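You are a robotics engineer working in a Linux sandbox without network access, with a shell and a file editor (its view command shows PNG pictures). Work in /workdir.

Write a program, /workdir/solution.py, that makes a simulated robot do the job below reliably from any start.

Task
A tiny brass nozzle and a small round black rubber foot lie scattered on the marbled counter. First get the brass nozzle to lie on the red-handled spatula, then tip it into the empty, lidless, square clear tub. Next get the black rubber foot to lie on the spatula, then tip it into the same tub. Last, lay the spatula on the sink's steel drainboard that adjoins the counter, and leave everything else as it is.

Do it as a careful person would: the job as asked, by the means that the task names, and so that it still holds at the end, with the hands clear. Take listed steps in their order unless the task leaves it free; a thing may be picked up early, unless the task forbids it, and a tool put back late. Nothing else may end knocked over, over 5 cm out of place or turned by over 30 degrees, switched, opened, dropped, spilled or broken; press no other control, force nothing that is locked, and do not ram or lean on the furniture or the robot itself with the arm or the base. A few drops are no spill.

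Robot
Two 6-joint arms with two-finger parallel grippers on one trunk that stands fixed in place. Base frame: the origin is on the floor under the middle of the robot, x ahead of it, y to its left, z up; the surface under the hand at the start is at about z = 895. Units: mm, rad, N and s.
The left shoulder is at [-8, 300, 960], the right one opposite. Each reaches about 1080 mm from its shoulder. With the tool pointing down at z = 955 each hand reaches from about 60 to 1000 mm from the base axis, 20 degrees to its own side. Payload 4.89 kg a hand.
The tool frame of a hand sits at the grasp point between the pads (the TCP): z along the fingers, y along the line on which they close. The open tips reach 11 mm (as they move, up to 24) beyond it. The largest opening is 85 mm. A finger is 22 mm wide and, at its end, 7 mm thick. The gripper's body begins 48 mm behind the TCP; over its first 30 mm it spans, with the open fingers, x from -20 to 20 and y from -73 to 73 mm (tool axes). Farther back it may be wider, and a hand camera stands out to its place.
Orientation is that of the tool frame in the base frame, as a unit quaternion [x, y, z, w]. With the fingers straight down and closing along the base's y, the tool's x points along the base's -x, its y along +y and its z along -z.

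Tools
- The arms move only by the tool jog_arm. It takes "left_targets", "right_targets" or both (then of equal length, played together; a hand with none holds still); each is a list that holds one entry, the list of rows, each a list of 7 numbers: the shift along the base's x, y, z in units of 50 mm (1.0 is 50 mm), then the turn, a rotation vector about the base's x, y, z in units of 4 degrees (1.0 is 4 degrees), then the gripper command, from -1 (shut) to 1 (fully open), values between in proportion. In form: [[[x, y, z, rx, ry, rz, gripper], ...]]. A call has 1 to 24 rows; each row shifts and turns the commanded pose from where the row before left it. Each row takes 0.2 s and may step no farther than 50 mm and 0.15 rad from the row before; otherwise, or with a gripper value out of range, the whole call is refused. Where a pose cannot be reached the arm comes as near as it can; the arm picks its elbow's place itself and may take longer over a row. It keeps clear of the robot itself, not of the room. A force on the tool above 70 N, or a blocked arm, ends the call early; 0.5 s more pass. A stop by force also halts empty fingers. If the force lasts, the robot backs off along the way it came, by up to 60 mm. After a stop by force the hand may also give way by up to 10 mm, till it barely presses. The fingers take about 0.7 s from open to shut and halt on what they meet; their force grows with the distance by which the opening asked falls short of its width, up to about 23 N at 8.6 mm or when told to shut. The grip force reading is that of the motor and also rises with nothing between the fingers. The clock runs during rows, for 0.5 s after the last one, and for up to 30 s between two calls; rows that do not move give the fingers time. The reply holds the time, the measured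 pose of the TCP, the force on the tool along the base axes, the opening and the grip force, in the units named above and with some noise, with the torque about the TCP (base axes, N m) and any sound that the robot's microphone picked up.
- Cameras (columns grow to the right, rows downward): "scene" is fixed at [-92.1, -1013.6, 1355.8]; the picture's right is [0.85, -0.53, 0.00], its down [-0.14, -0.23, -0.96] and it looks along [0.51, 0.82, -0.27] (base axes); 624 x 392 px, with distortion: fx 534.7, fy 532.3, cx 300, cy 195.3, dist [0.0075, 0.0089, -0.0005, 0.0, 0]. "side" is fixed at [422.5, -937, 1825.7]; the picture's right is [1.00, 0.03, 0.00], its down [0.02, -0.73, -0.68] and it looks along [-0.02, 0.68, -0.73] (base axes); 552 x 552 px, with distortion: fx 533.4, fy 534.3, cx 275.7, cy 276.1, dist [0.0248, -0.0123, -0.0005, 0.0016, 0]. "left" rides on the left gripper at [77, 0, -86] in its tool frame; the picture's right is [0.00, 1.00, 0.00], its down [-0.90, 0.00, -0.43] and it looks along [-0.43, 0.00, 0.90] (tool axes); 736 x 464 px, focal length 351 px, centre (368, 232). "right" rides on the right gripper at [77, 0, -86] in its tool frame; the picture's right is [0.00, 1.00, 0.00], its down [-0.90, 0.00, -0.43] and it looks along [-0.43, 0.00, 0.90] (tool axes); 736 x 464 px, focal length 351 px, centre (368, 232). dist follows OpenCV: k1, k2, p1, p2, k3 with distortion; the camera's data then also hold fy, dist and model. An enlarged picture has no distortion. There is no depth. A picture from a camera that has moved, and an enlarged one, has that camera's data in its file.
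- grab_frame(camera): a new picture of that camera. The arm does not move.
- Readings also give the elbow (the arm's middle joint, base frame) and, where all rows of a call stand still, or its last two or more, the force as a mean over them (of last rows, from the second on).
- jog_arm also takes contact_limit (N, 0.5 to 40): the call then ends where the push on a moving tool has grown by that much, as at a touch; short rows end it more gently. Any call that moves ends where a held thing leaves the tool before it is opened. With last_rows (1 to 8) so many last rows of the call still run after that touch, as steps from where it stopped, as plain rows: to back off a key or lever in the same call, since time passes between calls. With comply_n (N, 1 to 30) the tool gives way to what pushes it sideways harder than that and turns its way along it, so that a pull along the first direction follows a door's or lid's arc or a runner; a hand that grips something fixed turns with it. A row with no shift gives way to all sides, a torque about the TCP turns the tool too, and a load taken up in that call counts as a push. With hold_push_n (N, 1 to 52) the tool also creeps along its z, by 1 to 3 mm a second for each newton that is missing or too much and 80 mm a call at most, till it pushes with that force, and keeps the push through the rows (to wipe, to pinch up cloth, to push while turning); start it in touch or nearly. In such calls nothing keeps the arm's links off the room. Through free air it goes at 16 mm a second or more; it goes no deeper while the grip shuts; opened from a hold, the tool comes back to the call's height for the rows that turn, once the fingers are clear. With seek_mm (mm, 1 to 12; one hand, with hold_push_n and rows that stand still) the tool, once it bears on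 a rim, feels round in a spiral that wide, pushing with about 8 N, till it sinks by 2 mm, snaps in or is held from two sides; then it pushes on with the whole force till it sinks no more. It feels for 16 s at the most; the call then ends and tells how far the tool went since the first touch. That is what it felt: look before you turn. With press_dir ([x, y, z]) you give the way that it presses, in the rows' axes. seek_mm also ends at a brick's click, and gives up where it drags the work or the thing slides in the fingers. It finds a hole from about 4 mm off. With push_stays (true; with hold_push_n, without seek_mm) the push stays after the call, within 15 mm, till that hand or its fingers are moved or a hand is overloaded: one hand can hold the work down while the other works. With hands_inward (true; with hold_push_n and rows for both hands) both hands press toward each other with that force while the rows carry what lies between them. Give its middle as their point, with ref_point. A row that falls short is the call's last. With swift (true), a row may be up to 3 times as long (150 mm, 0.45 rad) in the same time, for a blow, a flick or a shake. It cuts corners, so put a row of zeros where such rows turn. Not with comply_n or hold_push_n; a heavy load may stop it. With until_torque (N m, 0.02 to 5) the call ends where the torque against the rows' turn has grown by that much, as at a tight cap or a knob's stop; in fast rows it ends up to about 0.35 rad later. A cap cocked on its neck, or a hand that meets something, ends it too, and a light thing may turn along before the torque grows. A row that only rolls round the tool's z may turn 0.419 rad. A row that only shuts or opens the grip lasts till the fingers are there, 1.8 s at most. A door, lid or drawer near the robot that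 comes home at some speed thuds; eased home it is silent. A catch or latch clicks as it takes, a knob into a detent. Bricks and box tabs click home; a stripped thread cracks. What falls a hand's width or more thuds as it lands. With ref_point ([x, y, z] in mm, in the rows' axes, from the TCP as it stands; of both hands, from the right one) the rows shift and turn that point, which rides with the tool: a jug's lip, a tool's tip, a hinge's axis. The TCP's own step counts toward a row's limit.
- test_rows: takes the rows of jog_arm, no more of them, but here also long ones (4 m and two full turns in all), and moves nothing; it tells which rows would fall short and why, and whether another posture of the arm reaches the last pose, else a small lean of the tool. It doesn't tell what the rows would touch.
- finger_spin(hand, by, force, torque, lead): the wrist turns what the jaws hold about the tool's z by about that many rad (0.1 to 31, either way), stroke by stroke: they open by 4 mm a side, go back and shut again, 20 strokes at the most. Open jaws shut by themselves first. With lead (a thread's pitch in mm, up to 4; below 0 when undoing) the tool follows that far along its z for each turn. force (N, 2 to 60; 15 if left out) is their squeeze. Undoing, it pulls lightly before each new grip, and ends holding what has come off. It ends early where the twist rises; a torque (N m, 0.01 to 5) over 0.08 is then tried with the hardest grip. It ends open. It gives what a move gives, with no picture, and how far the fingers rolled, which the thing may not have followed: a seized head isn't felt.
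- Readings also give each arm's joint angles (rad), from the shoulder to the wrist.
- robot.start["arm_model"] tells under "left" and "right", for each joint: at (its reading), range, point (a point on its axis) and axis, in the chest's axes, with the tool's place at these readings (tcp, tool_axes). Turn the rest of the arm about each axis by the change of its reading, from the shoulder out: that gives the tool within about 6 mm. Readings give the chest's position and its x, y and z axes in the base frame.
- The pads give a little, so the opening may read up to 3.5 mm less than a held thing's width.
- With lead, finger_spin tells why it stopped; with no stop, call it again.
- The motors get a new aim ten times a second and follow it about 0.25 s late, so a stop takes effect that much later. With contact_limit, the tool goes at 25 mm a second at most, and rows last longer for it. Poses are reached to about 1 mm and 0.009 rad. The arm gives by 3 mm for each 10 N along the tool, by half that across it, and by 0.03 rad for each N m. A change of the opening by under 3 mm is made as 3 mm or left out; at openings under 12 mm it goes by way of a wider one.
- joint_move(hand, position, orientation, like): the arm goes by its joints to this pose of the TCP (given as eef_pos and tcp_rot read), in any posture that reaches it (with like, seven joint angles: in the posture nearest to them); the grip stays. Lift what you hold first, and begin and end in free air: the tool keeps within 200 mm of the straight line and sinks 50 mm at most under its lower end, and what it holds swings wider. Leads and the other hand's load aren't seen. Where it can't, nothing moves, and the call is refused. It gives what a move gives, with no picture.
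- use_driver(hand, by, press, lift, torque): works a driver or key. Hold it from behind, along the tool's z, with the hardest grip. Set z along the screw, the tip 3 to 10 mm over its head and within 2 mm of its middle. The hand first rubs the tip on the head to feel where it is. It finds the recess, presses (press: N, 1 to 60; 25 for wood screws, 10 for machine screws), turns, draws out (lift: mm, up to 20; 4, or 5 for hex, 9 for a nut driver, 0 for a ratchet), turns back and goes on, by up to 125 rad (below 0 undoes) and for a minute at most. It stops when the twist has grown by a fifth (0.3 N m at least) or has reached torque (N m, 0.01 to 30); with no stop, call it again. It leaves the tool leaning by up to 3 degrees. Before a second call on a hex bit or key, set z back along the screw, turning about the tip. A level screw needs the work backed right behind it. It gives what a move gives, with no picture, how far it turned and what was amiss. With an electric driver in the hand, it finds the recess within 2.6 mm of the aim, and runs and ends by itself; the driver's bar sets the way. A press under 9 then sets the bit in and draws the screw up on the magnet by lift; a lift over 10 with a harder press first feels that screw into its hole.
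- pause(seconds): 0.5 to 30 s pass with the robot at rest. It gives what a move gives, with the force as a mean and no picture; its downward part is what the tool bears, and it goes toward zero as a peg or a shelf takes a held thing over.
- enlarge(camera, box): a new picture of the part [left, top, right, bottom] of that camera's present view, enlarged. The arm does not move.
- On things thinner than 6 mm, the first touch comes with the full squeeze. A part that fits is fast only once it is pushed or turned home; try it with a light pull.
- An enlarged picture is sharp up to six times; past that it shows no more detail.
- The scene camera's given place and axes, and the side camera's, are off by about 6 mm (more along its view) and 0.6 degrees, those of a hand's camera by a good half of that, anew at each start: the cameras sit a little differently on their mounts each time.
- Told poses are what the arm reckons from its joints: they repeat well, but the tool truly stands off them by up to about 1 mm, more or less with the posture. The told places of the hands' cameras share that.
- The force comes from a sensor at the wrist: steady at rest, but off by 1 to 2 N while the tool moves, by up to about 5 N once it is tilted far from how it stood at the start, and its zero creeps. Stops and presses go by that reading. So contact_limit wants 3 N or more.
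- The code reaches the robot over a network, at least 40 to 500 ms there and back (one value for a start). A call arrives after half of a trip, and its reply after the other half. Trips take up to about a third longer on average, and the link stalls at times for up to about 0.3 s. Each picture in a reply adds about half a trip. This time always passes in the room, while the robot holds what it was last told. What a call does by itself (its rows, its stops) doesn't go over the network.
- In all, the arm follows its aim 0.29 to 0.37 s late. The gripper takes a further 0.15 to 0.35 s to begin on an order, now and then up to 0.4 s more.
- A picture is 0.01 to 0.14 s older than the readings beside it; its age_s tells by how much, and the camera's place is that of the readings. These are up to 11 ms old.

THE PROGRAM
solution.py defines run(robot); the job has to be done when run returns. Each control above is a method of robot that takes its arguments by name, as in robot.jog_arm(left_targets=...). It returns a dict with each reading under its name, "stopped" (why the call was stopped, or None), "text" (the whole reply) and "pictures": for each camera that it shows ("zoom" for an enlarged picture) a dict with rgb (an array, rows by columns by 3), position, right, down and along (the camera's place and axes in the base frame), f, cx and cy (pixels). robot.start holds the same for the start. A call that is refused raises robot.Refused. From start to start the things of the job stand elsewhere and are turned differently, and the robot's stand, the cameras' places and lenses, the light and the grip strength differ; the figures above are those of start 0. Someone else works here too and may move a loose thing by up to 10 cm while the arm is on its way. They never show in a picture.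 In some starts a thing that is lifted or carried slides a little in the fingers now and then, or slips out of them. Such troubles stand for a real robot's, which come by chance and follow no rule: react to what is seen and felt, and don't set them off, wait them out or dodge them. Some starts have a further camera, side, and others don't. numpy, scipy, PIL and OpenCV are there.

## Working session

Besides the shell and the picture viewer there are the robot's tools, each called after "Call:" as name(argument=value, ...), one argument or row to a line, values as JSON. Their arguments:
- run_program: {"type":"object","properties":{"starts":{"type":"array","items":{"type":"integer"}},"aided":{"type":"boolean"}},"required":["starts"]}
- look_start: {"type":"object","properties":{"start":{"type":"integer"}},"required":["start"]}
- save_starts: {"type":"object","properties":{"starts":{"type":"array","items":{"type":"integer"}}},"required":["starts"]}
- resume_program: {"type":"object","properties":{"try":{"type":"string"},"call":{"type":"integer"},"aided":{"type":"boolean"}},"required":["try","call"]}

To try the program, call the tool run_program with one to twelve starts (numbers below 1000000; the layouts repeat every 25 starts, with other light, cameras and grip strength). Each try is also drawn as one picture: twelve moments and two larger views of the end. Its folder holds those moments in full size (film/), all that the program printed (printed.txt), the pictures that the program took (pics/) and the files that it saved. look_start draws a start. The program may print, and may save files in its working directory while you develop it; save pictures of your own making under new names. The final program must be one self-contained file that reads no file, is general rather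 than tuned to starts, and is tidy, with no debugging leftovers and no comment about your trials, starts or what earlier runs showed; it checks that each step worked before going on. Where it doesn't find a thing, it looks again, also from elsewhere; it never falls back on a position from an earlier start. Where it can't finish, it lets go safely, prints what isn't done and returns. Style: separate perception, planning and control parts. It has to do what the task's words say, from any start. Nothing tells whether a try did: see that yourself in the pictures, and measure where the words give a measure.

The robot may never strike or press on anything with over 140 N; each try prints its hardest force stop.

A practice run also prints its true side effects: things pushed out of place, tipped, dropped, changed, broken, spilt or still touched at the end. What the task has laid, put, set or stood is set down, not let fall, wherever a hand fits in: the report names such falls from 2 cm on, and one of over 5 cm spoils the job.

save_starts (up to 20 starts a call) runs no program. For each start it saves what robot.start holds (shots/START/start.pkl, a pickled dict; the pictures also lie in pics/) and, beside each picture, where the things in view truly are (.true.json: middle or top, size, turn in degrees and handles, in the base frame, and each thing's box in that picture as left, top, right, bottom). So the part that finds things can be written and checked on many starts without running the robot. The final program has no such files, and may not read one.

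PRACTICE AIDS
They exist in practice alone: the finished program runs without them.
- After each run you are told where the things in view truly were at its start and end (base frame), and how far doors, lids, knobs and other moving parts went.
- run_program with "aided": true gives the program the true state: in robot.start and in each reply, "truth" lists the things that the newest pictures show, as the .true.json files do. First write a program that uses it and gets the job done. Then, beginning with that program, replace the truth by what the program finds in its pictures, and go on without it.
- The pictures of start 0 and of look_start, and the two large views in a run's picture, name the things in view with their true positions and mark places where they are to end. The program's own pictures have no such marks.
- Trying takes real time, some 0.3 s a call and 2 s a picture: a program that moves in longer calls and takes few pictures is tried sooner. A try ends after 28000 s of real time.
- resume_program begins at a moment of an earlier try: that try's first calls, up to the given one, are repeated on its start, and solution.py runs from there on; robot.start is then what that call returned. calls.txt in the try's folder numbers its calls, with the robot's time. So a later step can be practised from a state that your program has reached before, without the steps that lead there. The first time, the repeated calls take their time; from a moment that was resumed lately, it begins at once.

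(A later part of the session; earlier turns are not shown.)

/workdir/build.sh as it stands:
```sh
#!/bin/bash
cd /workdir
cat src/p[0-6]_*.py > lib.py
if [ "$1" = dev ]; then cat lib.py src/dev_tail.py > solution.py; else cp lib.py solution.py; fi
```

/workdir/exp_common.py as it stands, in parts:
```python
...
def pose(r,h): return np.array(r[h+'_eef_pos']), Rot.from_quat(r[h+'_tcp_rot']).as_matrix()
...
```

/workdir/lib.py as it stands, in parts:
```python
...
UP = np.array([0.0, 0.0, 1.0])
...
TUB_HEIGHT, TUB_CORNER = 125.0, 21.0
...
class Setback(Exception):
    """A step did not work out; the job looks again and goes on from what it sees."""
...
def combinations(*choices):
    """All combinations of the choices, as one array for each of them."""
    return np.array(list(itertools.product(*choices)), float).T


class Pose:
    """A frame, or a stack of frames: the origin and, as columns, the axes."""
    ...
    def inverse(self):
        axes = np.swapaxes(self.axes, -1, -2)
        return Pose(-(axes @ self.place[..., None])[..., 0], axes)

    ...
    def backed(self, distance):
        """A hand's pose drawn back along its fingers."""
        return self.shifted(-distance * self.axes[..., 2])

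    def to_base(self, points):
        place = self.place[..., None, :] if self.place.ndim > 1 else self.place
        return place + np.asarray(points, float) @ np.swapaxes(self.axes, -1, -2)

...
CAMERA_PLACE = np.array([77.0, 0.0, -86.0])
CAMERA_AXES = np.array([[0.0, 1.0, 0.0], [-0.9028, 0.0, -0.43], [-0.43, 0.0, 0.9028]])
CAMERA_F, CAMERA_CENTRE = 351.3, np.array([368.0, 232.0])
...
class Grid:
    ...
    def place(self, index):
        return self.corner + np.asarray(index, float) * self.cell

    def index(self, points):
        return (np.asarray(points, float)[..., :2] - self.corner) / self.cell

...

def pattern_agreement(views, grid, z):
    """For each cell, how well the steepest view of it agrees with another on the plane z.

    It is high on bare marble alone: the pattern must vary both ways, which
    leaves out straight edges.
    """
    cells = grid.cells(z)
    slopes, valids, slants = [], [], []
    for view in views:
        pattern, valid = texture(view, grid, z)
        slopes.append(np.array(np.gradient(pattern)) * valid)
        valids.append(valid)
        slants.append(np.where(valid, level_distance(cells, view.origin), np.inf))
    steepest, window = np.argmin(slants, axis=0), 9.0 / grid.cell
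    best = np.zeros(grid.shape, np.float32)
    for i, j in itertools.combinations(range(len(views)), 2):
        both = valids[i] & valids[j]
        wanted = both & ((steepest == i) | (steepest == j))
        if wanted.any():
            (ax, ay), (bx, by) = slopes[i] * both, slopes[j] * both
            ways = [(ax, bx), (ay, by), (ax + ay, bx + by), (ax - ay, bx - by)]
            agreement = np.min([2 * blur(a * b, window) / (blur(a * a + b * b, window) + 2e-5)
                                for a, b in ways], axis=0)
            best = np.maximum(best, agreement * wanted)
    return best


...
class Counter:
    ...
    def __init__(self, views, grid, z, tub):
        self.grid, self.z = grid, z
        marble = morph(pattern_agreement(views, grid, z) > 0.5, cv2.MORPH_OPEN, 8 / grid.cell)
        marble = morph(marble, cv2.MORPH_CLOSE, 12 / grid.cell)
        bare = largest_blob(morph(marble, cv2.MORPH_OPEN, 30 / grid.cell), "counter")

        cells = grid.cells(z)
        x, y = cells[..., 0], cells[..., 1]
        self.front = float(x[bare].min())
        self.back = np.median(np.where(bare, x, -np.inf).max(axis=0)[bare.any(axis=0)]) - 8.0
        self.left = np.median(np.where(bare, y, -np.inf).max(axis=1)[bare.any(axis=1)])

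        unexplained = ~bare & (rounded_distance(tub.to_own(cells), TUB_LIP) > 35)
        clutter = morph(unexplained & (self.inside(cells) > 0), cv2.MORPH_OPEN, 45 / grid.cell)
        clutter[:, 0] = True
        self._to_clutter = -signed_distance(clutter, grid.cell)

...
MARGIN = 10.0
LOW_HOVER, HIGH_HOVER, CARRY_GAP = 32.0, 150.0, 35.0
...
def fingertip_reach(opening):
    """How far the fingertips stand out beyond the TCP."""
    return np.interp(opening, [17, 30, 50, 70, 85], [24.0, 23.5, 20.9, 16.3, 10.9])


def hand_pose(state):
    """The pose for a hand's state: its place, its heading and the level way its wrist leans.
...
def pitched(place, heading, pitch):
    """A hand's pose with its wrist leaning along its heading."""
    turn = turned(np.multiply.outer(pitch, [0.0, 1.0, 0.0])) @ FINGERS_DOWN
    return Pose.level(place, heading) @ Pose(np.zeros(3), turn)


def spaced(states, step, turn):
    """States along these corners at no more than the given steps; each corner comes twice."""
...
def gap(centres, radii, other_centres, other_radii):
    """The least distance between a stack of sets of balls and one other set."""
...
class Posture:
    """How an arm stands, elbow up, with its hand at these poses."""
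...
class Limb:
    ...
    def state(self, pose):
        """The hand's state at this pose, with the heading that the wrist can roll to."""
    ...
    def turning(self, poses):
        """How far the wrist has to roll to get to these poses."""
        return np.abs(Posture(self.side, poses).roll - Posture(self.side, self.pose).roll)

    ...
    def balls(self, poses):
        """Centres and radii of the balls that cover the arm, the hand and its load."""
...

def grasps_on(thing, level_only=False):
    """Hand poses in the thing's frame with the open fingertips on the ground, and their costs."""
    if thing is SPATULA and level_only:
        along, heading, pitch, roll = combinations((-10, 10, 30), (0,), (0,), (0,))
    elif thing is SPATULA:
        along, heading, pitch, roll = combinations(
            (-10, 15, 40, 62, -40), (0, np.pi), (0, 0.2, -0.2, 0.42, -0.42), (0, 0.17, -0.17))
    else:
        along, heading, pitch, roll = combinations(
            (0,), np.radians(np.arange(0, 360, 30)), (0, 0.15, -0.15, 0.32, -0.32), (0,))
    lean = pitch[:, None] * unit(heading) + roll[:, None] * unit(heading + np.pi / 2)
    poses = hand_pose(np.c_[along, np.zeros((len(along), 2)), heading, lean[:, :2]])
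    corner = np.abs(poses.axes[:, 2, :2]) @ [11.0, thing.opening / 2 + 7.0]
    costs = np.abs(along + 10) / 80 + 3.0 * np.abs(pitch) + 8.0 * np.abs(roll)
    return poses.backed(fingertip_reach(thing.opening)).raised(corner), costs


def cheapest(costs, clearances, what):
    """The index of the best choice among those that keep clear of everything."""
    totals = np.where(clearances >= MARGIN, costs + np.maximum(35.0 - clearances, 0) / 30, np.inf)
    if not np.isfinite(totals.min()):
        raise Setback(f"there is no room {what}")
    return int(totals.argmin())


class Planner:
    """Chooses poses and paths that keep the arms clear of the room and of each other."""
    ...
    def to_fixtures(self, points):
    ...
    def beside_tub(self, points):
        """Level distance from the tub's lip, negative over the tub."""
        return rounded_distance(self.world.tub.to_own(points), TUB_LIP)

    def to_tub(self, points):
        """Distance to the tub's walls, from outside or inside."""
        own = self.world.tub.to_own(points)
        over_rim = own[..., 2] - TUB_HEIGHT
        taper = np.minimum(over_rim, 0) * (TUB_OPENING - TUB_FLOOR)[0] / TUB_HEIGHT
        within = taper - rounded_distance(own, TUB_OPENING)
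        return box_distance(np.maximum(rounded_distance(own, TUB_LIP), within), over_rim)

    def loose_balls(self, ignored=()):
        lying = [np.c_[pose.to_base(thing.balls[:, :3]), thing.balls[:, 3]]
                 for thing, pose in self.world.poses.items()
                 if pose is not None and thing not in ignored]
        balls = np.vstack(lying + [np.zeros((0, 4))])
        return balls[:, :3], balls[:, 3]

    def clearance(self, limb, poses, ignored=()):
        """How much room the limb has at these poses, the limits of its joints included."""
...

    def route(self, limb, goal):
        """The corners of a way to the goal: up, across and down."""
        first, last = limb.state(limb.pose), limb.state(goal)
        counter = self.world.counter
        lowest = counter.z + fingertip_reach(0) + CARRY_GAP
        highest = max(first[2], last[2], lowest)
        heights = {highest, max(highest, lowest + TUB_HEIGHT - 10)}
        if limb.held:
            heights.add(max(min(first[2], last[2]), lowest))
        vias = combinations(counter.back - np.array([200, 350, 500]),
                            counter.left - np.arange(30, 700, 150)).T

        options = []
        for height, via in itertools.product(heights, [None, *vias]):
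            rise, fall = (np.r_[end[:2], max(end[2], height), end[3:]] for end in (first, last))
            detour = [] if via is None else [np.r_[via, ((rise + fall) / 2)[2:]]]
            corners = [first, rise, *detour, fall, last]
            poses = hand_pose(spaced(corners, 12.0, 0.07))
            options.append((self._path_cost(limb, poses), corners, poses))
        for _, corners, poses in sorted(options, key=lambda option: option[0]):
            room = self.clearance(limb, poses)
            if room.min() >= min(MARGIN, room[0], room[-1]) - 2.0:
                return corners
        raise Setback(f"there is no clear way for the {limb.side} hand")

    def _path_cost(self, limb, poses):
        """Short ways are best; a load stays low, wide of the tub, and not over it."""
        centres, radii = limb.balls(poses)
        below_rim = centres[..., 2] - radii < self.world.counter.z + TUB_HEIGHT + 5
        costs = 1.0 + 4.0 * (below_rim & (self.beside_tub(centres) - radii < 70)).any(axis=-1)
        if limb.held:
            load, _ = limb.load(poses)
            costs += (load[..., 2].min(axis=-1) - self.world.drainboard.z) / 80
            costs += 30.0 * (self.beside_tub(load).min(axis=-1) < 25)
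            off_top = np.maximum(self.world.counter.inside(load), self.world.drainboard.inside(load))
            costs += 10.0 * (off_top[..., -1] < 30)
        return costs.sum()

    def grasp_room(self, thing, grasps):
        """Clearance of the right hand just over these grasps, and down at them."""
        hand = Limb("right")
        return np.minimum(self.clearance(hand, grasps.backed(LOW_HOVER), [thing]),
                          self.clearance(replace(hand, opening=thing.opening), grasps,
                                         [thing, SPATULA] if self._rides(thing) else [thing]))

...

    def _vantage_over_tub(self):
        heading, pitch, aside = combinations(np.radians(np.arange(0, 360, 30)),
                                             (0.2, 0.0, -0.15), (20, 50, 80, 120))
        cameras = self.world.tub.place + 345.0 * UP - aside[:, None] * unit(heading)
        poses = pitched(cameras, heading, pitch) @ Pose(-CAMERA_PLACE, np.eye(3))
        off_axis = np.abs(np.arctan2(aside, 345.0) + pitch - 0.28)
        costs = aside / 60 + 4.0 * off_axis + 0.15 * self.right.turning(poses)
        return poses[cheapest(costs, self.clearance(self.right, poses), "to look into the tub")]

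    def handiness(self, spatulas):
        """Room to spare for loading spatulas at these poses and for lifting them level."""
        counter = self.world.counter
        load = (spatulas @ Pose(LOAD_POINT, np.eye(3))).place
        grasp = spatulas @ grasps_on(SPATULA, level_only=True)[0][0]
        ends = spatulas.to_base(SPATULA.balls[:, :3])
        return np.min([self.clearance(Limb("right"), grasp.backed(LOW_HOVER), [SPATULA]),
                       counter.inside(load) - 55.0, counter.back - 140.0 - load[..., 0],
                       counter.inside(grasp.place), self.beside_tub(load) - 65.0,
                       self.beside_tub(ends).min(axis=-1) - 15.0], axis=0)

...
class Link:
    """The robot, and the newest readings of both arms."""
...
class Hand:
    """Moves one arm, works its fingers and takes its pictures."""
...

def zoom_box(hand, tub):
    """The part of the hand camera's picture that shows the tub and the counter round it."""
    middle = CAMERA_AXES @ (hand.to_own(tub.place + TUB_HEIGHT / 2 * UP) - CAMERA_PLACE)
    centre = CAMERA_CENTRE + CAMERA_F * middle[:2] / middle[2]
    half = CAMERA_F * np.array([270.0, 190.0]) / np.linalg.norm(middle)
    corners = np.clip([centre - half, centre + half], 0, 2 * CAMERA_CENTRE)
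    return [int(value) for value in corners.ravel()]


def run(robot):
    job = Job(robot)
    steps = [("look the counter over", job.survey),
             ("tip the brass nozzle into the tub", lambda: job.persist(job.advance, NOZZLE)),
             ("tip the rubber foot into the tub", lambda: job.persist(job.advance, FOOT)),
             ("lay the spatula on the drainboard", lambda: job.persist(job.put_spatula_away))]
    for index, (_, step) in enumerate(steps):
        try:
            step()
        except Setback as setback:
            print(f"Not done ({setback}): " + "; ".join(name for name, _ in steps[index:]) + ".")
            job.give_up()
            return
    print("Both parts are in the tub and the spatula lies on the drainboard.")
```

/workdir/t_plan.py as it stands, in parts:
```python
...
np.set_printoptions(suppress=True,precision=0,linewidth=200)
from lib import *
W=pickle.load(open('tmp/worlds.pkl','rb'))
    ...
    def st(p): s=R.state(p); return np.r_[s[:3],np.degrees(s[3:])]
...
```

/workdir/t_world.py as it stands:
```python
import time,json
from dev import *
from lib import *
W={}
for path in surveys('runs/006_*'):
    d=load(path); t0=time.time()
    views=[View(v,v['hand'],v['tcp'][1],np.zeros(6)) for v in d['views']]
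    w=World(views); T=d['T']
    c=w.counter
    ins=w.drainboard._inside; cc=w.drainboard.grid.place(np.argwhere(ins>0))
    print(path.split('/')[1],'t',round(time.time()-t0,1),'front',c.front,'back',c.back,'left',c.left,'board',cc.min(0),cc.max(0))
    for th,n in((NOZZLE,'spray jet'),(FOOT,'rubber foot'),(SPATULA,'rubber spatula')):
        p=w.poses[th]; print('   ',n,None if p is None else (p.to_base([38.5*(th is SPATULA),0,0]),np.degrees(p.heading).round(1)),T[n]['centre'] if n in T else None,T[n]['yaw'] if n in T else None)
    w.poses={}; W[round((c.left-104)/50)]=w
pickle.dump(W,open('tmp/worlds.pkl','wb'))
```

```bash
cd /workdir; cat > dbg.py <<'E'
from lib import *
def why(pl,limb,pose,ignored=()):
    other = pl.left if limb.side == "right" else pl.right
    c,r=limb.balls(pose); P=Posture(limb.side,pose)
    f=pl.to_fixtures(c)-r; t=pl.to_tub(c)-r
    return f"fix {f.min():.0f}(#{f.argmin()} {c[f.argmin()].round()}) tub {t.min():.0f}(#{t.argmin()}) slack {P.slack:.0f} roll {P.roll:.2f} sh {pl.world.counter.front-P.shoulder_front:.0f} other {gap(c,r,*other.balls(other.pose))-20:.0f} loose {gap(c,r,*pl.loose_balls(ignored)):.0f}"
_route=Planner.route
def route(self,limb,goal):
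    try: return _route(self,limb,goal)
    except Setback:
        a,b=limb.state(limb.pose),limb.state(goal); f=lambda s:np.r_[s[:3],np.degrees(s[3:])].round()
        print('  from',f(a),why(self,limb,limb.pose)); print('  to',f(b),why(self,limb,goal))
        h=max(a[2],b[2]); cs=[a,np.r_[a[:2],h,a[3:]],np.r_[b[:2],h,b[3:]],b]; st=spaced(cs,12,.07); ps=hand_pose(st); room=self.clearance(limb,ps); k=room.argmin()
        print('  worst',f(st[k]),why(self,limb,ps[k])); raise
Planner.route=route
E
sed -i 's/^from lib import \*/from lib import *\nimport dbg/' t_plan.py; python3 t_plan.py 0 2 5 9 10 13 14 24 23 17
```

```text
  from [451. 331. 926.  60.  -0.  -0.] fix 196(#19 [ 499.  171. 1168.]) tub 315(#24) slack 43 roll -0.12 sh 156 other 116 loose 48
  to [ 436.  305. 1043.   60.   -0.   -0.] fix 211(#19 [ 483.  145. 1285.]) tub 324(#24) slack 31 roll -0.12 sh 156 other 88 loose 153
  worst [ 451.  331. 1043.   60.   -0.   -0.] fix 195(#19 [ 499.  171. 1285.]) tub 312(#24) slack 3 roll -0.12 sh 156 other 71 loose 153
0 FAIL there is no clear way for the right hand travel(R,pl.vantage(SPATULA)); pick(SPATULA); p=put(pl.drainboard_spot()); log.a
  from [ 511. -161. 1066. -120.   -0.   -0.] fix 178(#5 [ 551.  -92. 1158.]) tub 147(#7) slack 135 roll 2.35 sh 156 other 353 loose 153
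  to [ 700. -137.  947.  -11.   -8.    2.] fix 39(#0 [ 663. -130. 1200.]) tub 101(#14) slack 211 roll 0.43 sh 156 other 342 loose 40
  worst [ 700. -137. 1066.  -11.   -8.    2.] fix 4(#6 [ 723. -142. 1191.]) tub 126(#11) slack 159 roll 0.43 sh 156 other 339 loose 146
2 FAIL there is no clear way for the right hand pick(part); put(pl.blade_spot()); travel(R,pl.vantage(part)); travel(R,pl.vantag
  from [ 380.  520. 1300.    0.   -0.   -0.] fix 51(#0 [ 380.  520. 1555.]) tub 721(#18) slack 190 roll 0.71 sh 18 other 349 loose 429
  to [ 564. -180. 1203.  -85.   -2.   25.] fix 108(#0 [ 555.  -74. 1435.]) tub 239(#7) slack 72 roll 0.84 sh 156 other 65 loose 342
  worst [ 474.  164. 1300.  -43.   -1.   13.] fix -6(#0 [ 469.  220. 1549.]) tub 573(#11) slack 145 roll 0.58 sh 156 other 358 loose 390
5 FAIL there is no clear way for the left hand tp=pl.tipping(); travel(R,hand_pose(tp[0])); posts=pl.watch_posts(tp); travel(L,
  from [ 380.  520. 1300.    0.   -0.   -0.] fix 51(#0 [ 380.  520. 1555.]) tub 635(#18) slack 190 roll 0.71 sh 18 other 369 loose 545
  to [ 564.  -40. 1203.  -89.   -1.   27.] fix 113(#0 [ 562.   76. 1430.]) tub 249(#7) slack 144 roll 1.12 sh 156 other 100 loose 280
  worst [ 468.  251. 1300.  -43.   -0.   13.] fix -5(#0 [ 467.  308. 1548.]) tub 531(#11) slack 158 roll 0.79 sh 146 other 342 loose 459
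9 FAIL there is no clear way for the left hand tp=pl.tipping(); travel(R,hand_pose(tp[0])); posts=pl.watch_posts(tp); travel(L,
  from [ 591. -547. 1068.  120.   -0.   -0.] fix 94(#5 [ 631. -616. 1160.]) tub 132(#11) slack 91 roll -2.58 sh 58 other 402 loose 153
  to [ 701. -183.  949.  -56.   -5.    7.] fix 17(#0 [ 679. -152. 1201.]) tub 15(#14) slack 203 roll 1.18 sh 156 other 351 loose 40
  worst [ 696. -199. 1068.  -49.   -5.    7.] fix 7(#6 [ 714. -216. 1193.]) tub 38(#11) slack 159 roll 1.03 sh 156 other 349 loose 142
10 FAIL there is no clear way for the right hand pick(part); put(pl.blade_spot()); travel(R,pl.vantage(part)); travel(R,pl.vantag
  from [ 380.  520. 1300.    0.   -0.   -0.] fix 51(#0 [ 380.  520. 1555.]) tub 544(#18) slack 190 roll 0.71 sh 18 other 367 loose 509
  to [ 564.  100. 1203.  -80.   -5.   26.] fix 112(#0 [ 544.  213. 1431.]) tub 246(#7) slack 202 roll 1.20 sh 156 other 244 loose 339
  worst [ 479.  294. 1300.  -43.   -3.   14.] fix -4(#0 [ 468.  356. 1547.]) tub 460(#11) slack 164 roll 0.92 sh 121 other 410 loose 521
13 FAIL there is no clear way for the left hand tp=pl.tipping(); travel(R,hand_pose(tp[0])); posts=pl.watch_posts(tp); travel(L,
  from [ 609. -483. 1138. -180.  -11.    0.] fix 58(#5 [ 669. -483. 1244.]) tub 108(#11) slack 55 roll 2.75 sh 75 other 367 loose 217
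  to [ 671.   43. 1064. -101.   -0.   -0.] fix 31(#0 [ 671.   43. 1319.]) tub 330(#22) slack 67 roll 2.24 sh 156 other 295 loose 144
  worst [ 671.   43. 1138. -101.   -0.   -0.] fix 7(#10 [ 720.   34. 1200.]) tub 329(#24) slack 30 roll 2.24 sh 156 other 297 loose 216
14 FAIL there is no clear way for the right hand travel(R,pl.vantage(part)); travel(R,pl.vantage(SPATULA))
  from [ 697. -252. 1057. -115.  -19.  -18.] fix 33(#5 [ 696. -212. 1172.]) tub 50(#11) slack 208 roll 1.99 sh 142 other 372 loose 143
  to [ 734. -241.  948. -115.  -10.  -22.] fix 13(#0 [ 690. -335. 1181.]) tub 27(#4) slack 212 roll 1.97 sh 141 other 407 loose 39
  worst [ 734. -241. 1057. -115.  -10.  -22.] fix -10(#5 [ 749. -208. 1174.]) tub 76(#13) slack 202 roll 1.97 sh 141 other 391 loose 144
24 FAIL there is no clear way for the right hand pick(SPATULA); p=put(pl.free_spot()); log.append(f'stage{p.place[:2]}{np.degrees
  from [ 380.  520. 1300.    0.   -0.   -0.] fix 51(#0 [ 380.  520. 1555.]) tub 752(#18) slack 190 roll 0.71 sh 18 other 317 loose 620
  to [ 564. -250. 1153.  -97.    4.   31.] fix 110(#10 [ 617. -224. 1206.]) tub 206(#11) slack 63 roll 1.00 sh 156 other 91 loose 311
  worst [ 564. -250. 1300.  -97.    4.   31.] fix 25(#0 [ 581. -118. 1518.]) tub 317(#11) slack -20 roll 1.00 sh 156 other 105 loose 440
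23 FAIL there is no clear way for the left hand tp=pl.tipping(); travel(R,hand_pose(tp[0])); posts=pl.watch_posts(tp); travel(L,
  from [585. 241. 928. 160.  -0.  -0.] fix 72(#5 [ 661.  213. 1020.]) tub 266(#21) slack 45 roll -2.05 sh 156 other 233 loose 48
  to [ 553.  252. 1044.  160.  -11.    4.] fix 117(#5 [ 610.  232. 1150.]) tub 343(#22) slack 31 roll -1.97 sh 156 other 151 loose 152
  worst [ 585.  241. 1044.  160.   -0.   -0.] fix 72(#5 [ 661.  213. 1136.]) tub 294(#22) slack 6 roll -2.05 sh 156 other 220 loose 152
17 FAIL there is no clear way for the right hand travel(R,pl.vantage(SPATULA)); pick(SPATULA); p=put(pl.drainboard_spot()); log.a
```

```bash
cd /workdir; python3 - <<'E'
s=open('src/p4_plan.py').read()
a=s.index("    def route(self"); b=s.index("    def grasp_room")
s=s[:a]+'''    def route(self, limb, goal):
        """The corners of a way to the goal: back along the fingers, across, and in again."""
        counter = self.world.counter
        lowest = counter.z + fingertip_reach(0) + CARRY_GAP
        ends = [(pose, limb.state(pose)) for pose in (limb.pose, goal)]
        heights = {max(pose.place[2], lowest) for pose, _ in ends} | {lowest + TUB_HEIGHT - 10}
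        vias = combinations(counter.back - np.array([200, 350, 500]),
                            counter.left - np.arange(30, 700, 150)).T

        def lifted(pose, state, height):
            distance = max(height - pose.place[2], 0.0) / -pose.axes[2, 2]
            return np.r_[pose.backed(distance).place, state[3:]]

        options = []
        for height, via in itertools.product(heights, [None, *vias]):
            rise, fall = (lifted(*end, height) for end in ends)
            detour = [] if via is None else [np.r_[via, ((rise + fall) / 2)[2:]]]
            corners = [ends[0][1], rise, *detour, fall, ends[1][1]]
            poses = hand_pose(spaced(corners, 12.0, 0.07))
            options.append((self._path_cost(limb, poses), corners, poses))
        for _, corners, poses in sorted(options, key=lambda option: option[0]):
            room = self.clearance(limb, poses)
            if room.min() >= min(MARGIN, room[0], room[-1]) - 2.0:
                return corners
        raise Setback(f"there is no clear way for the {limb.side} hand")

    def _path_cost(self, limb, poses):
        """Short ways are best.  An empty hand keeps high; a load keeps low and off the tub."""
        world = self.world
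        centres, radii = limb.balls(poses)
        low = centres[..., 2] - radii < world.counter.z + TUB_HEIGHT + 5
        costs = 1.0 + 4.0 * (low & (self.beside_tub(centres) - radii < 70)).any(axis=-1)
        if limb.held:
            load, _ = limb.load(poses)
            costs += (load[..., 2].min(axis=-1) - world.drainboard.z) / 80
            costs += 30.0 * (self.beside_tub(load).min(axis=-1) < 25)
            costs += 10.0 * (load[:, -1, 0] < world.counter.front + 40)
        else:
            costs += 3.0 * low.any(axis=-1)
        return costs.sum()

'''+s[b:]
a=s.index("    def _vantage_over_tub"); b=s.index("    def handiness")
s=s[:a]+'''    def _vantage_over_tub(self):
        tub, aside = self.world.tub, np.arange(-120, 121, 30)
        x, y, heading, pitch = combinations(aside, aside, np.radians(np.arange(0, 360, 45)),
                                            (-0.15, 0.0, 0.2, 0.45))
        cameras = tub.place + np.c_[x, y, np.full_like(x, 340.0)]
        poses = pitched(cameras, heading, pitch) @ Pose(-CAMERA_PLACE, np.eye(3))
        off_centre = np.abs(camera_pixel(poses, tub.place) - CAMERA_CENTRE * [1, 0.65]).max(axis=-1)
        costs = np.hypot(x, y) / 50 + (off_centre / 90) ** 2 + 0.15 * self.right.turning(poses)
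        return poses[cheapest(costs, self.clearance(self.right, poses), "to look into the tub")]

'''+s[b:]
s=s.replace('''def grasps_on(''','''def camera_pixel(hand, point):
    """Where a point shows in the picture of a hand at this pose, or these poses."""
    seen = ((hand.inverse() @ Pose(point, np.eye(3))).place - CAMERA_PLACE) @ CAMERA_AXES.T
    return CAMERA_CENTRE + CAMERA_F * seen[..., :2] / seen[..., 2:]


def zoom_box(hand, tub):
    """The part of the hand camera's picture that shows the tub and the counter round it."""
    middle = tub.place + TUB_HEIGHT / 2 * UP
    centre = camera_pixel(hand, middle)
    half = CAMERA_F * np.array([270.0, 190.0]) / np.linalg.norm(hand.to_base(CAMERA_PLACE) - middle)
    corners = np.clip([centre - half, centre + half], 0, 2 * CAMERA_CENTRE)
    return [int(value) for value in corners.ravel()]


def grasps_on(''')
open('src/p4_plan.py','w').write(s)
s=open('src/p6_job.py').read()
a=s.index("def zoom_box"); b=s.index("def run(robot)")
s=s[:a]+s[b:]
open('src/p6_job.py','w').write(s)
s=open('src/p3_counter.py').read()
s=s.replace('''        self.back = np.median(np.where(bare, x, -np.inf).max(axis=0)[bare.any(axis=0)]) - 8.0
        self.left = np.median(np.where(bare, y, -np.inf).max(axis=1)[bare.any(axis=1)])
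''','''        backs = np.where(bare, x, -np.inf).max(axis=0)[bare.any(axis=0)]
        lefts = np.where(bare, y, -np.inf).max(axis=1)[bare.any(axis=1)]
        self.back = np.percentile(backs, 75) - BACKSPLASH_BLEED
        self.left = np.percentile(lefts, 75)
''')
s=s.replace('''def pattern_agreement(''','''# The marble goes on up the backsplash, so the counter looks this much deeper than it is.
BACKSPLASH_BLEED = 9.0


def pattern_agreement(''')
open('src/p3_counter.py','w').write(s)
E
cat src/p[0-6]_*.py > lib.py; python3 t_world.py | grep 006; python3 t_plan.py
```

```text
006_start19 t 8.7 front 214.0 back 827.0 left 112.0 board [318. 172.] [778. 670.]
006_start25 t 8.3 front 214.0 back 829.0 left 110.0 board [316. 174.] [786. 668.]
006_start36 t 8.9 front 216.0 back 825.0 left 62.0 board [302. 122.] [778. 620.]
006_start41 t 7.7 front 214.0 back 829.0 left 108.0 board [310. 172.] [776. 666.]
006_start43 t 9.5 front 216.0 back 827.0 left 148.0 board [314. 218.] [780. 706.]
006_start49 t 7.3 front 216.0 back 829.0 left 110.0 board [318. 172.] [776. 668.]
0 tip h-45 end[ 38. -38.] z[148. 131. 113.  84.] L[ 569.  -40. 1153.] tip h-45 end[ 38. -38.] z[148. 131. 113.  84.] L[ 569.  -40. 1153.] board[509. 351.]40 3.1
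1 tip h60 end[27. 47.] z[148. 128. 113.  84.] L[ 465. -180. 1205.] tip h60 end[27. 47.] z[148. 128. 113.  84.] L[ 465. -180. 1205.] board[540. 267.]160 2.4
2 tip h-90 end[ -0. -54.] z[148. 134. 119.  84.] L[ 369. -180. 1153.] lean(rubber f [-6. -6.]) tip h-60 end[ 27. -47.] z[148. 134. 122.  84.] L[ 369.  240. 1153.] board[542. 302.]0 2.6
3 stage[ 586. -240.]-60 tip h-90 end[ -0. -54.] z[148. 128. 113.  84.] L[ 469.  100. 1203.] tip h-90 end[ -0. -54.] z[148. 128. 113.  84.] L[ 469.  100. 1203.] board[540. 315.]20 2.7
4 tip h-90 end[ -0. -54.] z[148. 128. 113.  84.] L[ 469. -180. 1203.] tip h-90 end[ -0. -54.] z[148. 128. 113.  84.] L[ 469. -180. 1203.] board[542. 302.]0 2.3
5 tip h-45 end[ 38. -38.] z[148. 134. 119.  84.] L[ 569. -180. 1203.] tip h-45 end[ 38. -38.] z[148. 134. 119.  84.] L[ 569. -180. 1203.] board[509. 351.]40 2.4
6 tip h-45 end[ 14. -53.] z[148. 136. 129.  98.] L[ 569.  380. 1153.] tip h-45 end[ 14. -53.] z[148. 136. 129.  98.] L[ 569.  380. 1153.] board[542. 302.]0 2.6
  from [ 336. -320.  916.    0.   -0.   -0.] fix 251(#19 [ 220. -440. 1158.]) tub 94(#44) slack 115 roll -0.13 sh 129 other 353 loose 177
  to [472. 320. 929.  40.  -0.  -0.] fix 148(#51 [616. 411. 909.]) tub 133(#21) slack 42 roll 0.21 sh 156 other 131 loose 255
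  worst [383. -99. 929.  14.   0.   0.] fix 212(#51 [552. -80. 909.]) tub -44(#4) slack 256 roll 0.24 sh 156 other 324 loose -11
7 FAIL there is no clear way for the right hand travel(R,pl.vantage(SPATULA)); pick(SPATULA); p=put(pl.drainboard_spot()); log.a
8 stage[ 586. -280.]90 tip h-75 end[ 14. -53.] z[148. 128. 110.  84.] L[ 569. -250. 1153.] tip h-75 end[ 14. -53.] z[148. 128. 110.  84.] L[ 569. -250. 1153.] board[540. 315.]20 3.2
9 tip h-45 end[ 38. -38.] z[148. 134. 122.  84.] L[ 569. -110. 1203.] tip h-45 end[ 38. -38.] z[148. 134. 122.  84.] L[ 569. -110. 1203.] board[439. 388.]80 3.1
10 tip h45 end[14. 53.] z[148. 136. 129. 107.] L[ 465. -180. 1205.] lean(rubber f [-5.  7.]) tip h45 end[14. 53.] z[148. 136. 129. 107.] L[ 465. -180. 1205.] board[511. 340.]80 2.4
11 stage[ 426. -248.]-150 tip h-60 end[ -0. -54.] z[148. 136. 126.  98.] L[ 465. -180. 1155.] lean(rubber f [-9. -1.]) tip h-60 end[ -0. -54.] z[148. 136. 126.  98.] L[ 465. -180. 1155.] board[540. 289.]-20 3.3
12 tip h45 end[14. 53.] z[148. 136. 129.  98.] L[ 569.  -40. 1153.] lean(rubber f [-8.  3.]) tip h45 end[14. 53.] z[148. 136. 129.  98.] L[ 569.  -40. 1153.] board[439. 388.]80 2.8
13 tip h15 end[38. 38.] z[148. 139. 129. 107.] L[ 569.  100. 1203.] lean(rubber f [-9.  1.]) tip h60 end[27. 47.] z[148. 134. 119.  84.] L[ 469.  -40. 1203.] board[439. 388.]80 2.5
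14 tip h-75 end[ 14. -53.] z[148. 134. 119.  84.] L[ 469.  380. 1203.] tip h-75 end[ 14. -53.] z[148. 134. 119.  84.] L[ 469.  380. 1203.] board[542. 302.]0 2.9
15 tip h-45 end[ 38. -38.] z[148. 128. 104.  84.] L[ 469. -250. 1203.] tip h-45 end[ 38. -38.] z[148. 128. 104.  84.] L[ 469. -250. 1203.] board[509. 351.]40 2.6
16 stage[386.  -0.]-120 tip h-90 end[ -0. -54.] z[148. 131. 113.  84.] L[ 369.   30. 1203.] lean(rubber f [-6.  6.]) tip h-105 end[-14. -53.] z[148. 128. 107.  84.] L[ 369.  -40. 1203.] board[542. 302.]-0 3.1
17 tip h45 end[14. 53.] z[148. 136. 126.  95.] L[ 565.  -40. 1205.] tip h45 end[14. 53.] z[148. 136. 126.  95.] L[ 565.  -40. 1205.] board[497. 340.]100 2.6
18 tip h45 end[-14.  53.] z[148. 137. 126. 115.] L[ 667.  240. 1153.] tip h30 end[ 0. 54.] z[148. 137. 129. 121.] L[ 667.  240. 1153.] board[516. 353.]20 2.6
19 stage[346.   0.]-30 tip h-60 end[ 27. -47.] z[148. 131. 113.  84.] L[ 369.   30. 1153.] tip h-60 end[ 27. -47.] z[148. 131. 113.  84.] L[ 369.   30. 1153.] board[540. 315.]20 3.7
20 stage[626. -48.]180 tip h-60 end[ -0. -54.] z[148. 139. 132. 107.] L[ 365. -180. 1205.] tip h-45 end[ 14. -53.] z[148. 136. 126. 101.] L[ 565.   30. 1205.] board[542. 254.]0 3.7
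21 tip h-75 end[ 14. -53.] z[148. 131. 119.  84.] L[ 569. -180. 1153.] tip h-75 end[ 14. -53.] z[148. 131. 119.  84.] L[ 569. -180. 1153.] board[540. 315.]20 3.1
22 stage[ 546. -120.]60 tip h-45 end[ 14. -53.] z[148. 133. 123.  92.] L[ 369. -180. 1203.] lean(rubber f [-4. 18.]) tip h-45 end[ 14. -53.] z[148. 133. 123.  92.] L[ 369. -180. 1203.] board[542. 302.]0 3.0
23 tip h-45 end[ 38. -38.] z[148. 134. 119.  84.] L[ 569. -250. 1153.] lean(rubber f [-8. -2.]) tip h-45 end[ 38. -38.] z[148. 134. 119.  84.] L[ 569. -250. 1153.] board[509. 351.]40 2.4
24 lean(spatula [-10. -22.]) stage[426. -40.]-90 tip h-75 end[ 14. -53.] z[148. 128. 107.  84.] L[ 469.  170. 1203.] tip h-60 end[ 27. -47.] z[148. 131. 116.  84.] L[ 569.  -40. 1153.] board[542. 302.]0 2.9
```

```bash
cd /workdir; python3 - <<'E'
s=open('src/p4_plan.py').read()
old=s[s.index("        options = []\n"):s.index("            poses = hand_pose(spaced(corners, 12.0, 0.07))")]
new='''        options = []
        rises, falls = (np.unique([lifted(*end, height) for height in heights], axis=0)
                        for end in ends)
        for rise, fall, via in itertools.product(rises, falls, [None, *vias]):
            midway = np.r_[max(rise[2], fall[2]), (rise[3:] + fall[3:]) / 2]
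            detour = [] if via is None else [np.r_[via, midway]]
            corners = [ends[0][1], rise, *detour, fall, ends[1][1]]
'''
s=s.replace(old,new)
open('src/p4_plan.py','w').write(s)
E
cat > src/dev_tail.py <<'E'


# ---- development logging only ----
_plain_run = run
def run(robot):
    import pickle, time, traceback
    np.set_printoptions(suppress=True, precision=1, linewidth=250)
    log = open('log.txt', 'w'); last = {}; n = [0]; views = []; clock = [0.0]
    short = {'spray jet': 'N', 'rubber foot': 'F', 'rubber spatula': 'S', 'small clear tub': 'T'}
    def truth(r):
        out = []
        for t in r.get('truth') or []:
            k = short.get(t['name'])
            if k:
                v = np.r_[t['centre'], t['yaw'], t.get('tilt', 0)]
                if k not in last or np.abs(v - last[k]).max() > 0.9:
                    out.append(f"{k}{v.round().astype(int)}"); last[k] = v
        return ' '.join(out)
    print('start', truth(robot.start), file=log)
    call = Link.call
    def logged(self, tool, **a):
        r = call(self, tool, **a); n[0] += 1
        side = 'left' if 'left_targets' in a or a.get('camera') == 'left' else 'right'
        l = self.limbs[side]; s = l.state(l.pose); clock[0] = r.get('clock', clock[0])
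        rows = len((a.get(side + '_targets') or [[]])[0])
        print(f"  #{n[0]} {clock[0]:.1f} {tool[:4]} {side[0]}{rows} {s[:3]} {np.degrees(s[3:]).round().astype(int)} w{l.opening} F{r.get(side + '_ft_force', '')} M{r.get(side + '_wrist_torque', '')} {(r.get('stopped') or '')[:150]} | {truth(r)} {'SOUND ' + str([x for x in r['text'].splitlines() if 'sound' in x.lower() or 'heard' in x.lower()]) if 'sound' in r['text'].lower() or 'heard' in r['text'].lower() else ''}", file=log, flush=True)
        return r
    Link.call = logged
    look = Hand.look
    def looked(self, mount, box=None):
        v = look(self, mount, box)
        p = {k: x for k, x in v.picture.items() if k != 'rgb'}
        p.update(png=cv2.imencode('.png', v.picture['rgb'])[1], hand=v.side, tcp=(self.limb.pose.place, v.tool_axes), name=n[0], mount=mount, truth=dict(last), other=(self.link.limbs['right'].pose.place, self.link.limbs['right'].pose.axes))
        views.append(p); return v
    Hand.look = looked
    def fmt(x):
        if isinstance(x, Pose): return f"{x.place} {np.degrees(x.heading):.1f}"
        if isinstance(x, Thing): return x.name
        return '' if isinstance(x, (View, list)) else str(x)
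    def trace(cls, name):
        f = getattr(cls, name)
        def g(self, *a, **k):
            if cls is Job: print(name, *map(fmt, a), file=log)
            try: r = f(self, *a, **k)
            except Setback as e:
                print(f' {name} SETBACK', e, file=log); raise
            if cls is not Job: print(f' {name}', *[fmt(x) for x in a if isinstance(x, Thing)], '->', fmt(r), fmt(self.tub) if name == 'watch_tub' and r else '', file=log)
            return r
        setattr(cls, name, g)
    for name in ('seek', 'search', 'pick', 'put', 'tip', 'check_tub', 'recover'): trace(Job, name)
    for name in ('sight', 'search', 'watch_tub'): trace(World, name)
    trace(Hand, 'touch')
    try: _plain_run(robot)
    except Exception:
        traceback.print_exc(); traceback.print_exc(file=log)
    pickle.dump({'views': views, 'start_truth': robot.start.get('truth') or []}, open('survey.pkl', 'wb'))
E
./build.sh dev; python3 t_plan.py 7 24 0 | cut -c1-200
```

```text
7 stage[ 306. -200.]-60 tip h15 end[53. 14.] z[148. 128. 110.  84.] L[ 469.  100. 1203.] tip h30 end[47. 27.] z[148. 131. 113.  84.] L[ 469.  100. 1203.] board[509. 351.]40 3.3
24 lean(spatula [-10. -22.]) stage[426. -40.]-90 tip h-75 end[ 14. -53.] z[148. 128. 107.  84.] L[ 469.  170. 1203.] tip h-60 end[ 27. -47.] z[148. 131. 116.  84.] L[ 569.  -40. 1153.] board[542. 302.
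0 tip h-45 end[ 38. -38.] z[148. 131. 113.  84.] L[ 569.  -40. 1153.] tip h-45 end[ 38. -38.] z[148. 131. 113.  84.] L[ 569.  -40. 1153.] board[509. 351.]40 3.9
```

Call:
run_program(
  starts=[0,1],
  aided=true,
)

```text
start 0: the program ran to its end; ended at 273 s after 123 calls; force stops 0; side effects: none; picture: runs/007_start0/film.png
truly, at the start (base frame, mm): spray jet middle [497.0, 74.0, 906.0], turned -58.0 degrees; rubber spatula middle [392.0, -169.0, 899.0], turned 22.0 degrees; small clear tub middle [465.0, -527.0, 957.0], turned -31.0 degrees; rubber foot middle [685.0, -119.0, 902.0], turned -106.0 degrees; clean side drainboard top [530.0, 442.0, 872.0], turned 180.0 degrees
truly, at the end (base frame, mm): spray jet middle [418.0, -543.0, 910.0], turned 108.0 degrees; rubber spatula middle [561.0, 308.0, 876.0], turned 20.0 degrees; small clear tub middle [465.0, -527.0, 957.0], turned -31.0 degrees; rubber foot middle [526.0, -522.0, 910.0], turned 32.0 degrees; clean side drainboard top [530.0, 442.0, 872.0], turned 180.0 degrees
truly, parts that move: capped wall faucet cold handle turns from 0 (shut) to 90 (open) degrees: 0 at the start, 0 to 0 on the way, 0 at the end; capped wall faucet hot handle turns from 0 (shut) to 90 (open) degrees: 0 at the start, 0 to 0 on the way, 0 at the end
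Both parts are in the tub and the spatula lies on the drainboard.

start 1: the program ran to its end; ended at 244 s after 119 calls; force stops 0; side effects: none; picture: runs/007_start1/film.png
truly, at the start (base frame, mm): spray jet middle [450.0, -222.0, 906.0], turned 102.0 degrees; rubber spatula middle [391.0, -479.0, 899.0], turned 99.0 degrees; small clear tub middle [596.0, -407.0, 957.0], turned -140.0 degrees; rubber foot middle [618.0, -214.0, 902.0], turned 29.0 degrees; clean side drainboard top [530.0, 392.0, 872.0], turned -180.0 degrees; capped wall faucet cold handle middle [794.0, -387.0, 1305.0], turned to 0.0 degrees (shut 0.0, open 90.0); capped wall faucet hot handle middle [794.0, -153.0, 1305.0], turned to 0.0 degrees (shut 0.0, open 90.0)
truly, at the end (base frame, mm): spray jet middle [627.0, -400.0, 907.0], turned 73.0 degrees; rubber spatula middle [474.0, 337.0, 876.0], turned 100.0 degrees; small clear tub middle [596.0, -407.0, 957.0], turned -140.0 degrees; rubber foot middle [606.0, -368.0, 910.0], turned 143.0 degrees; clean side drainboard top [530.0, 392.0, 872.0], turned -180.0 degrees
truly, parts that move: capped wall faucet cold handle turns from 0 (shut) to 90 (open) degrees: 0 at the start, 0 to 0 on the way, 0 at the end; capped wall faucet hot handle turns from 0 (shut) to 90 (open) degrees: 0 at the start, 0 to 0 on the way, 0 at the end
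Both parts are in the tub and the spatula lies on the drainboard.
```

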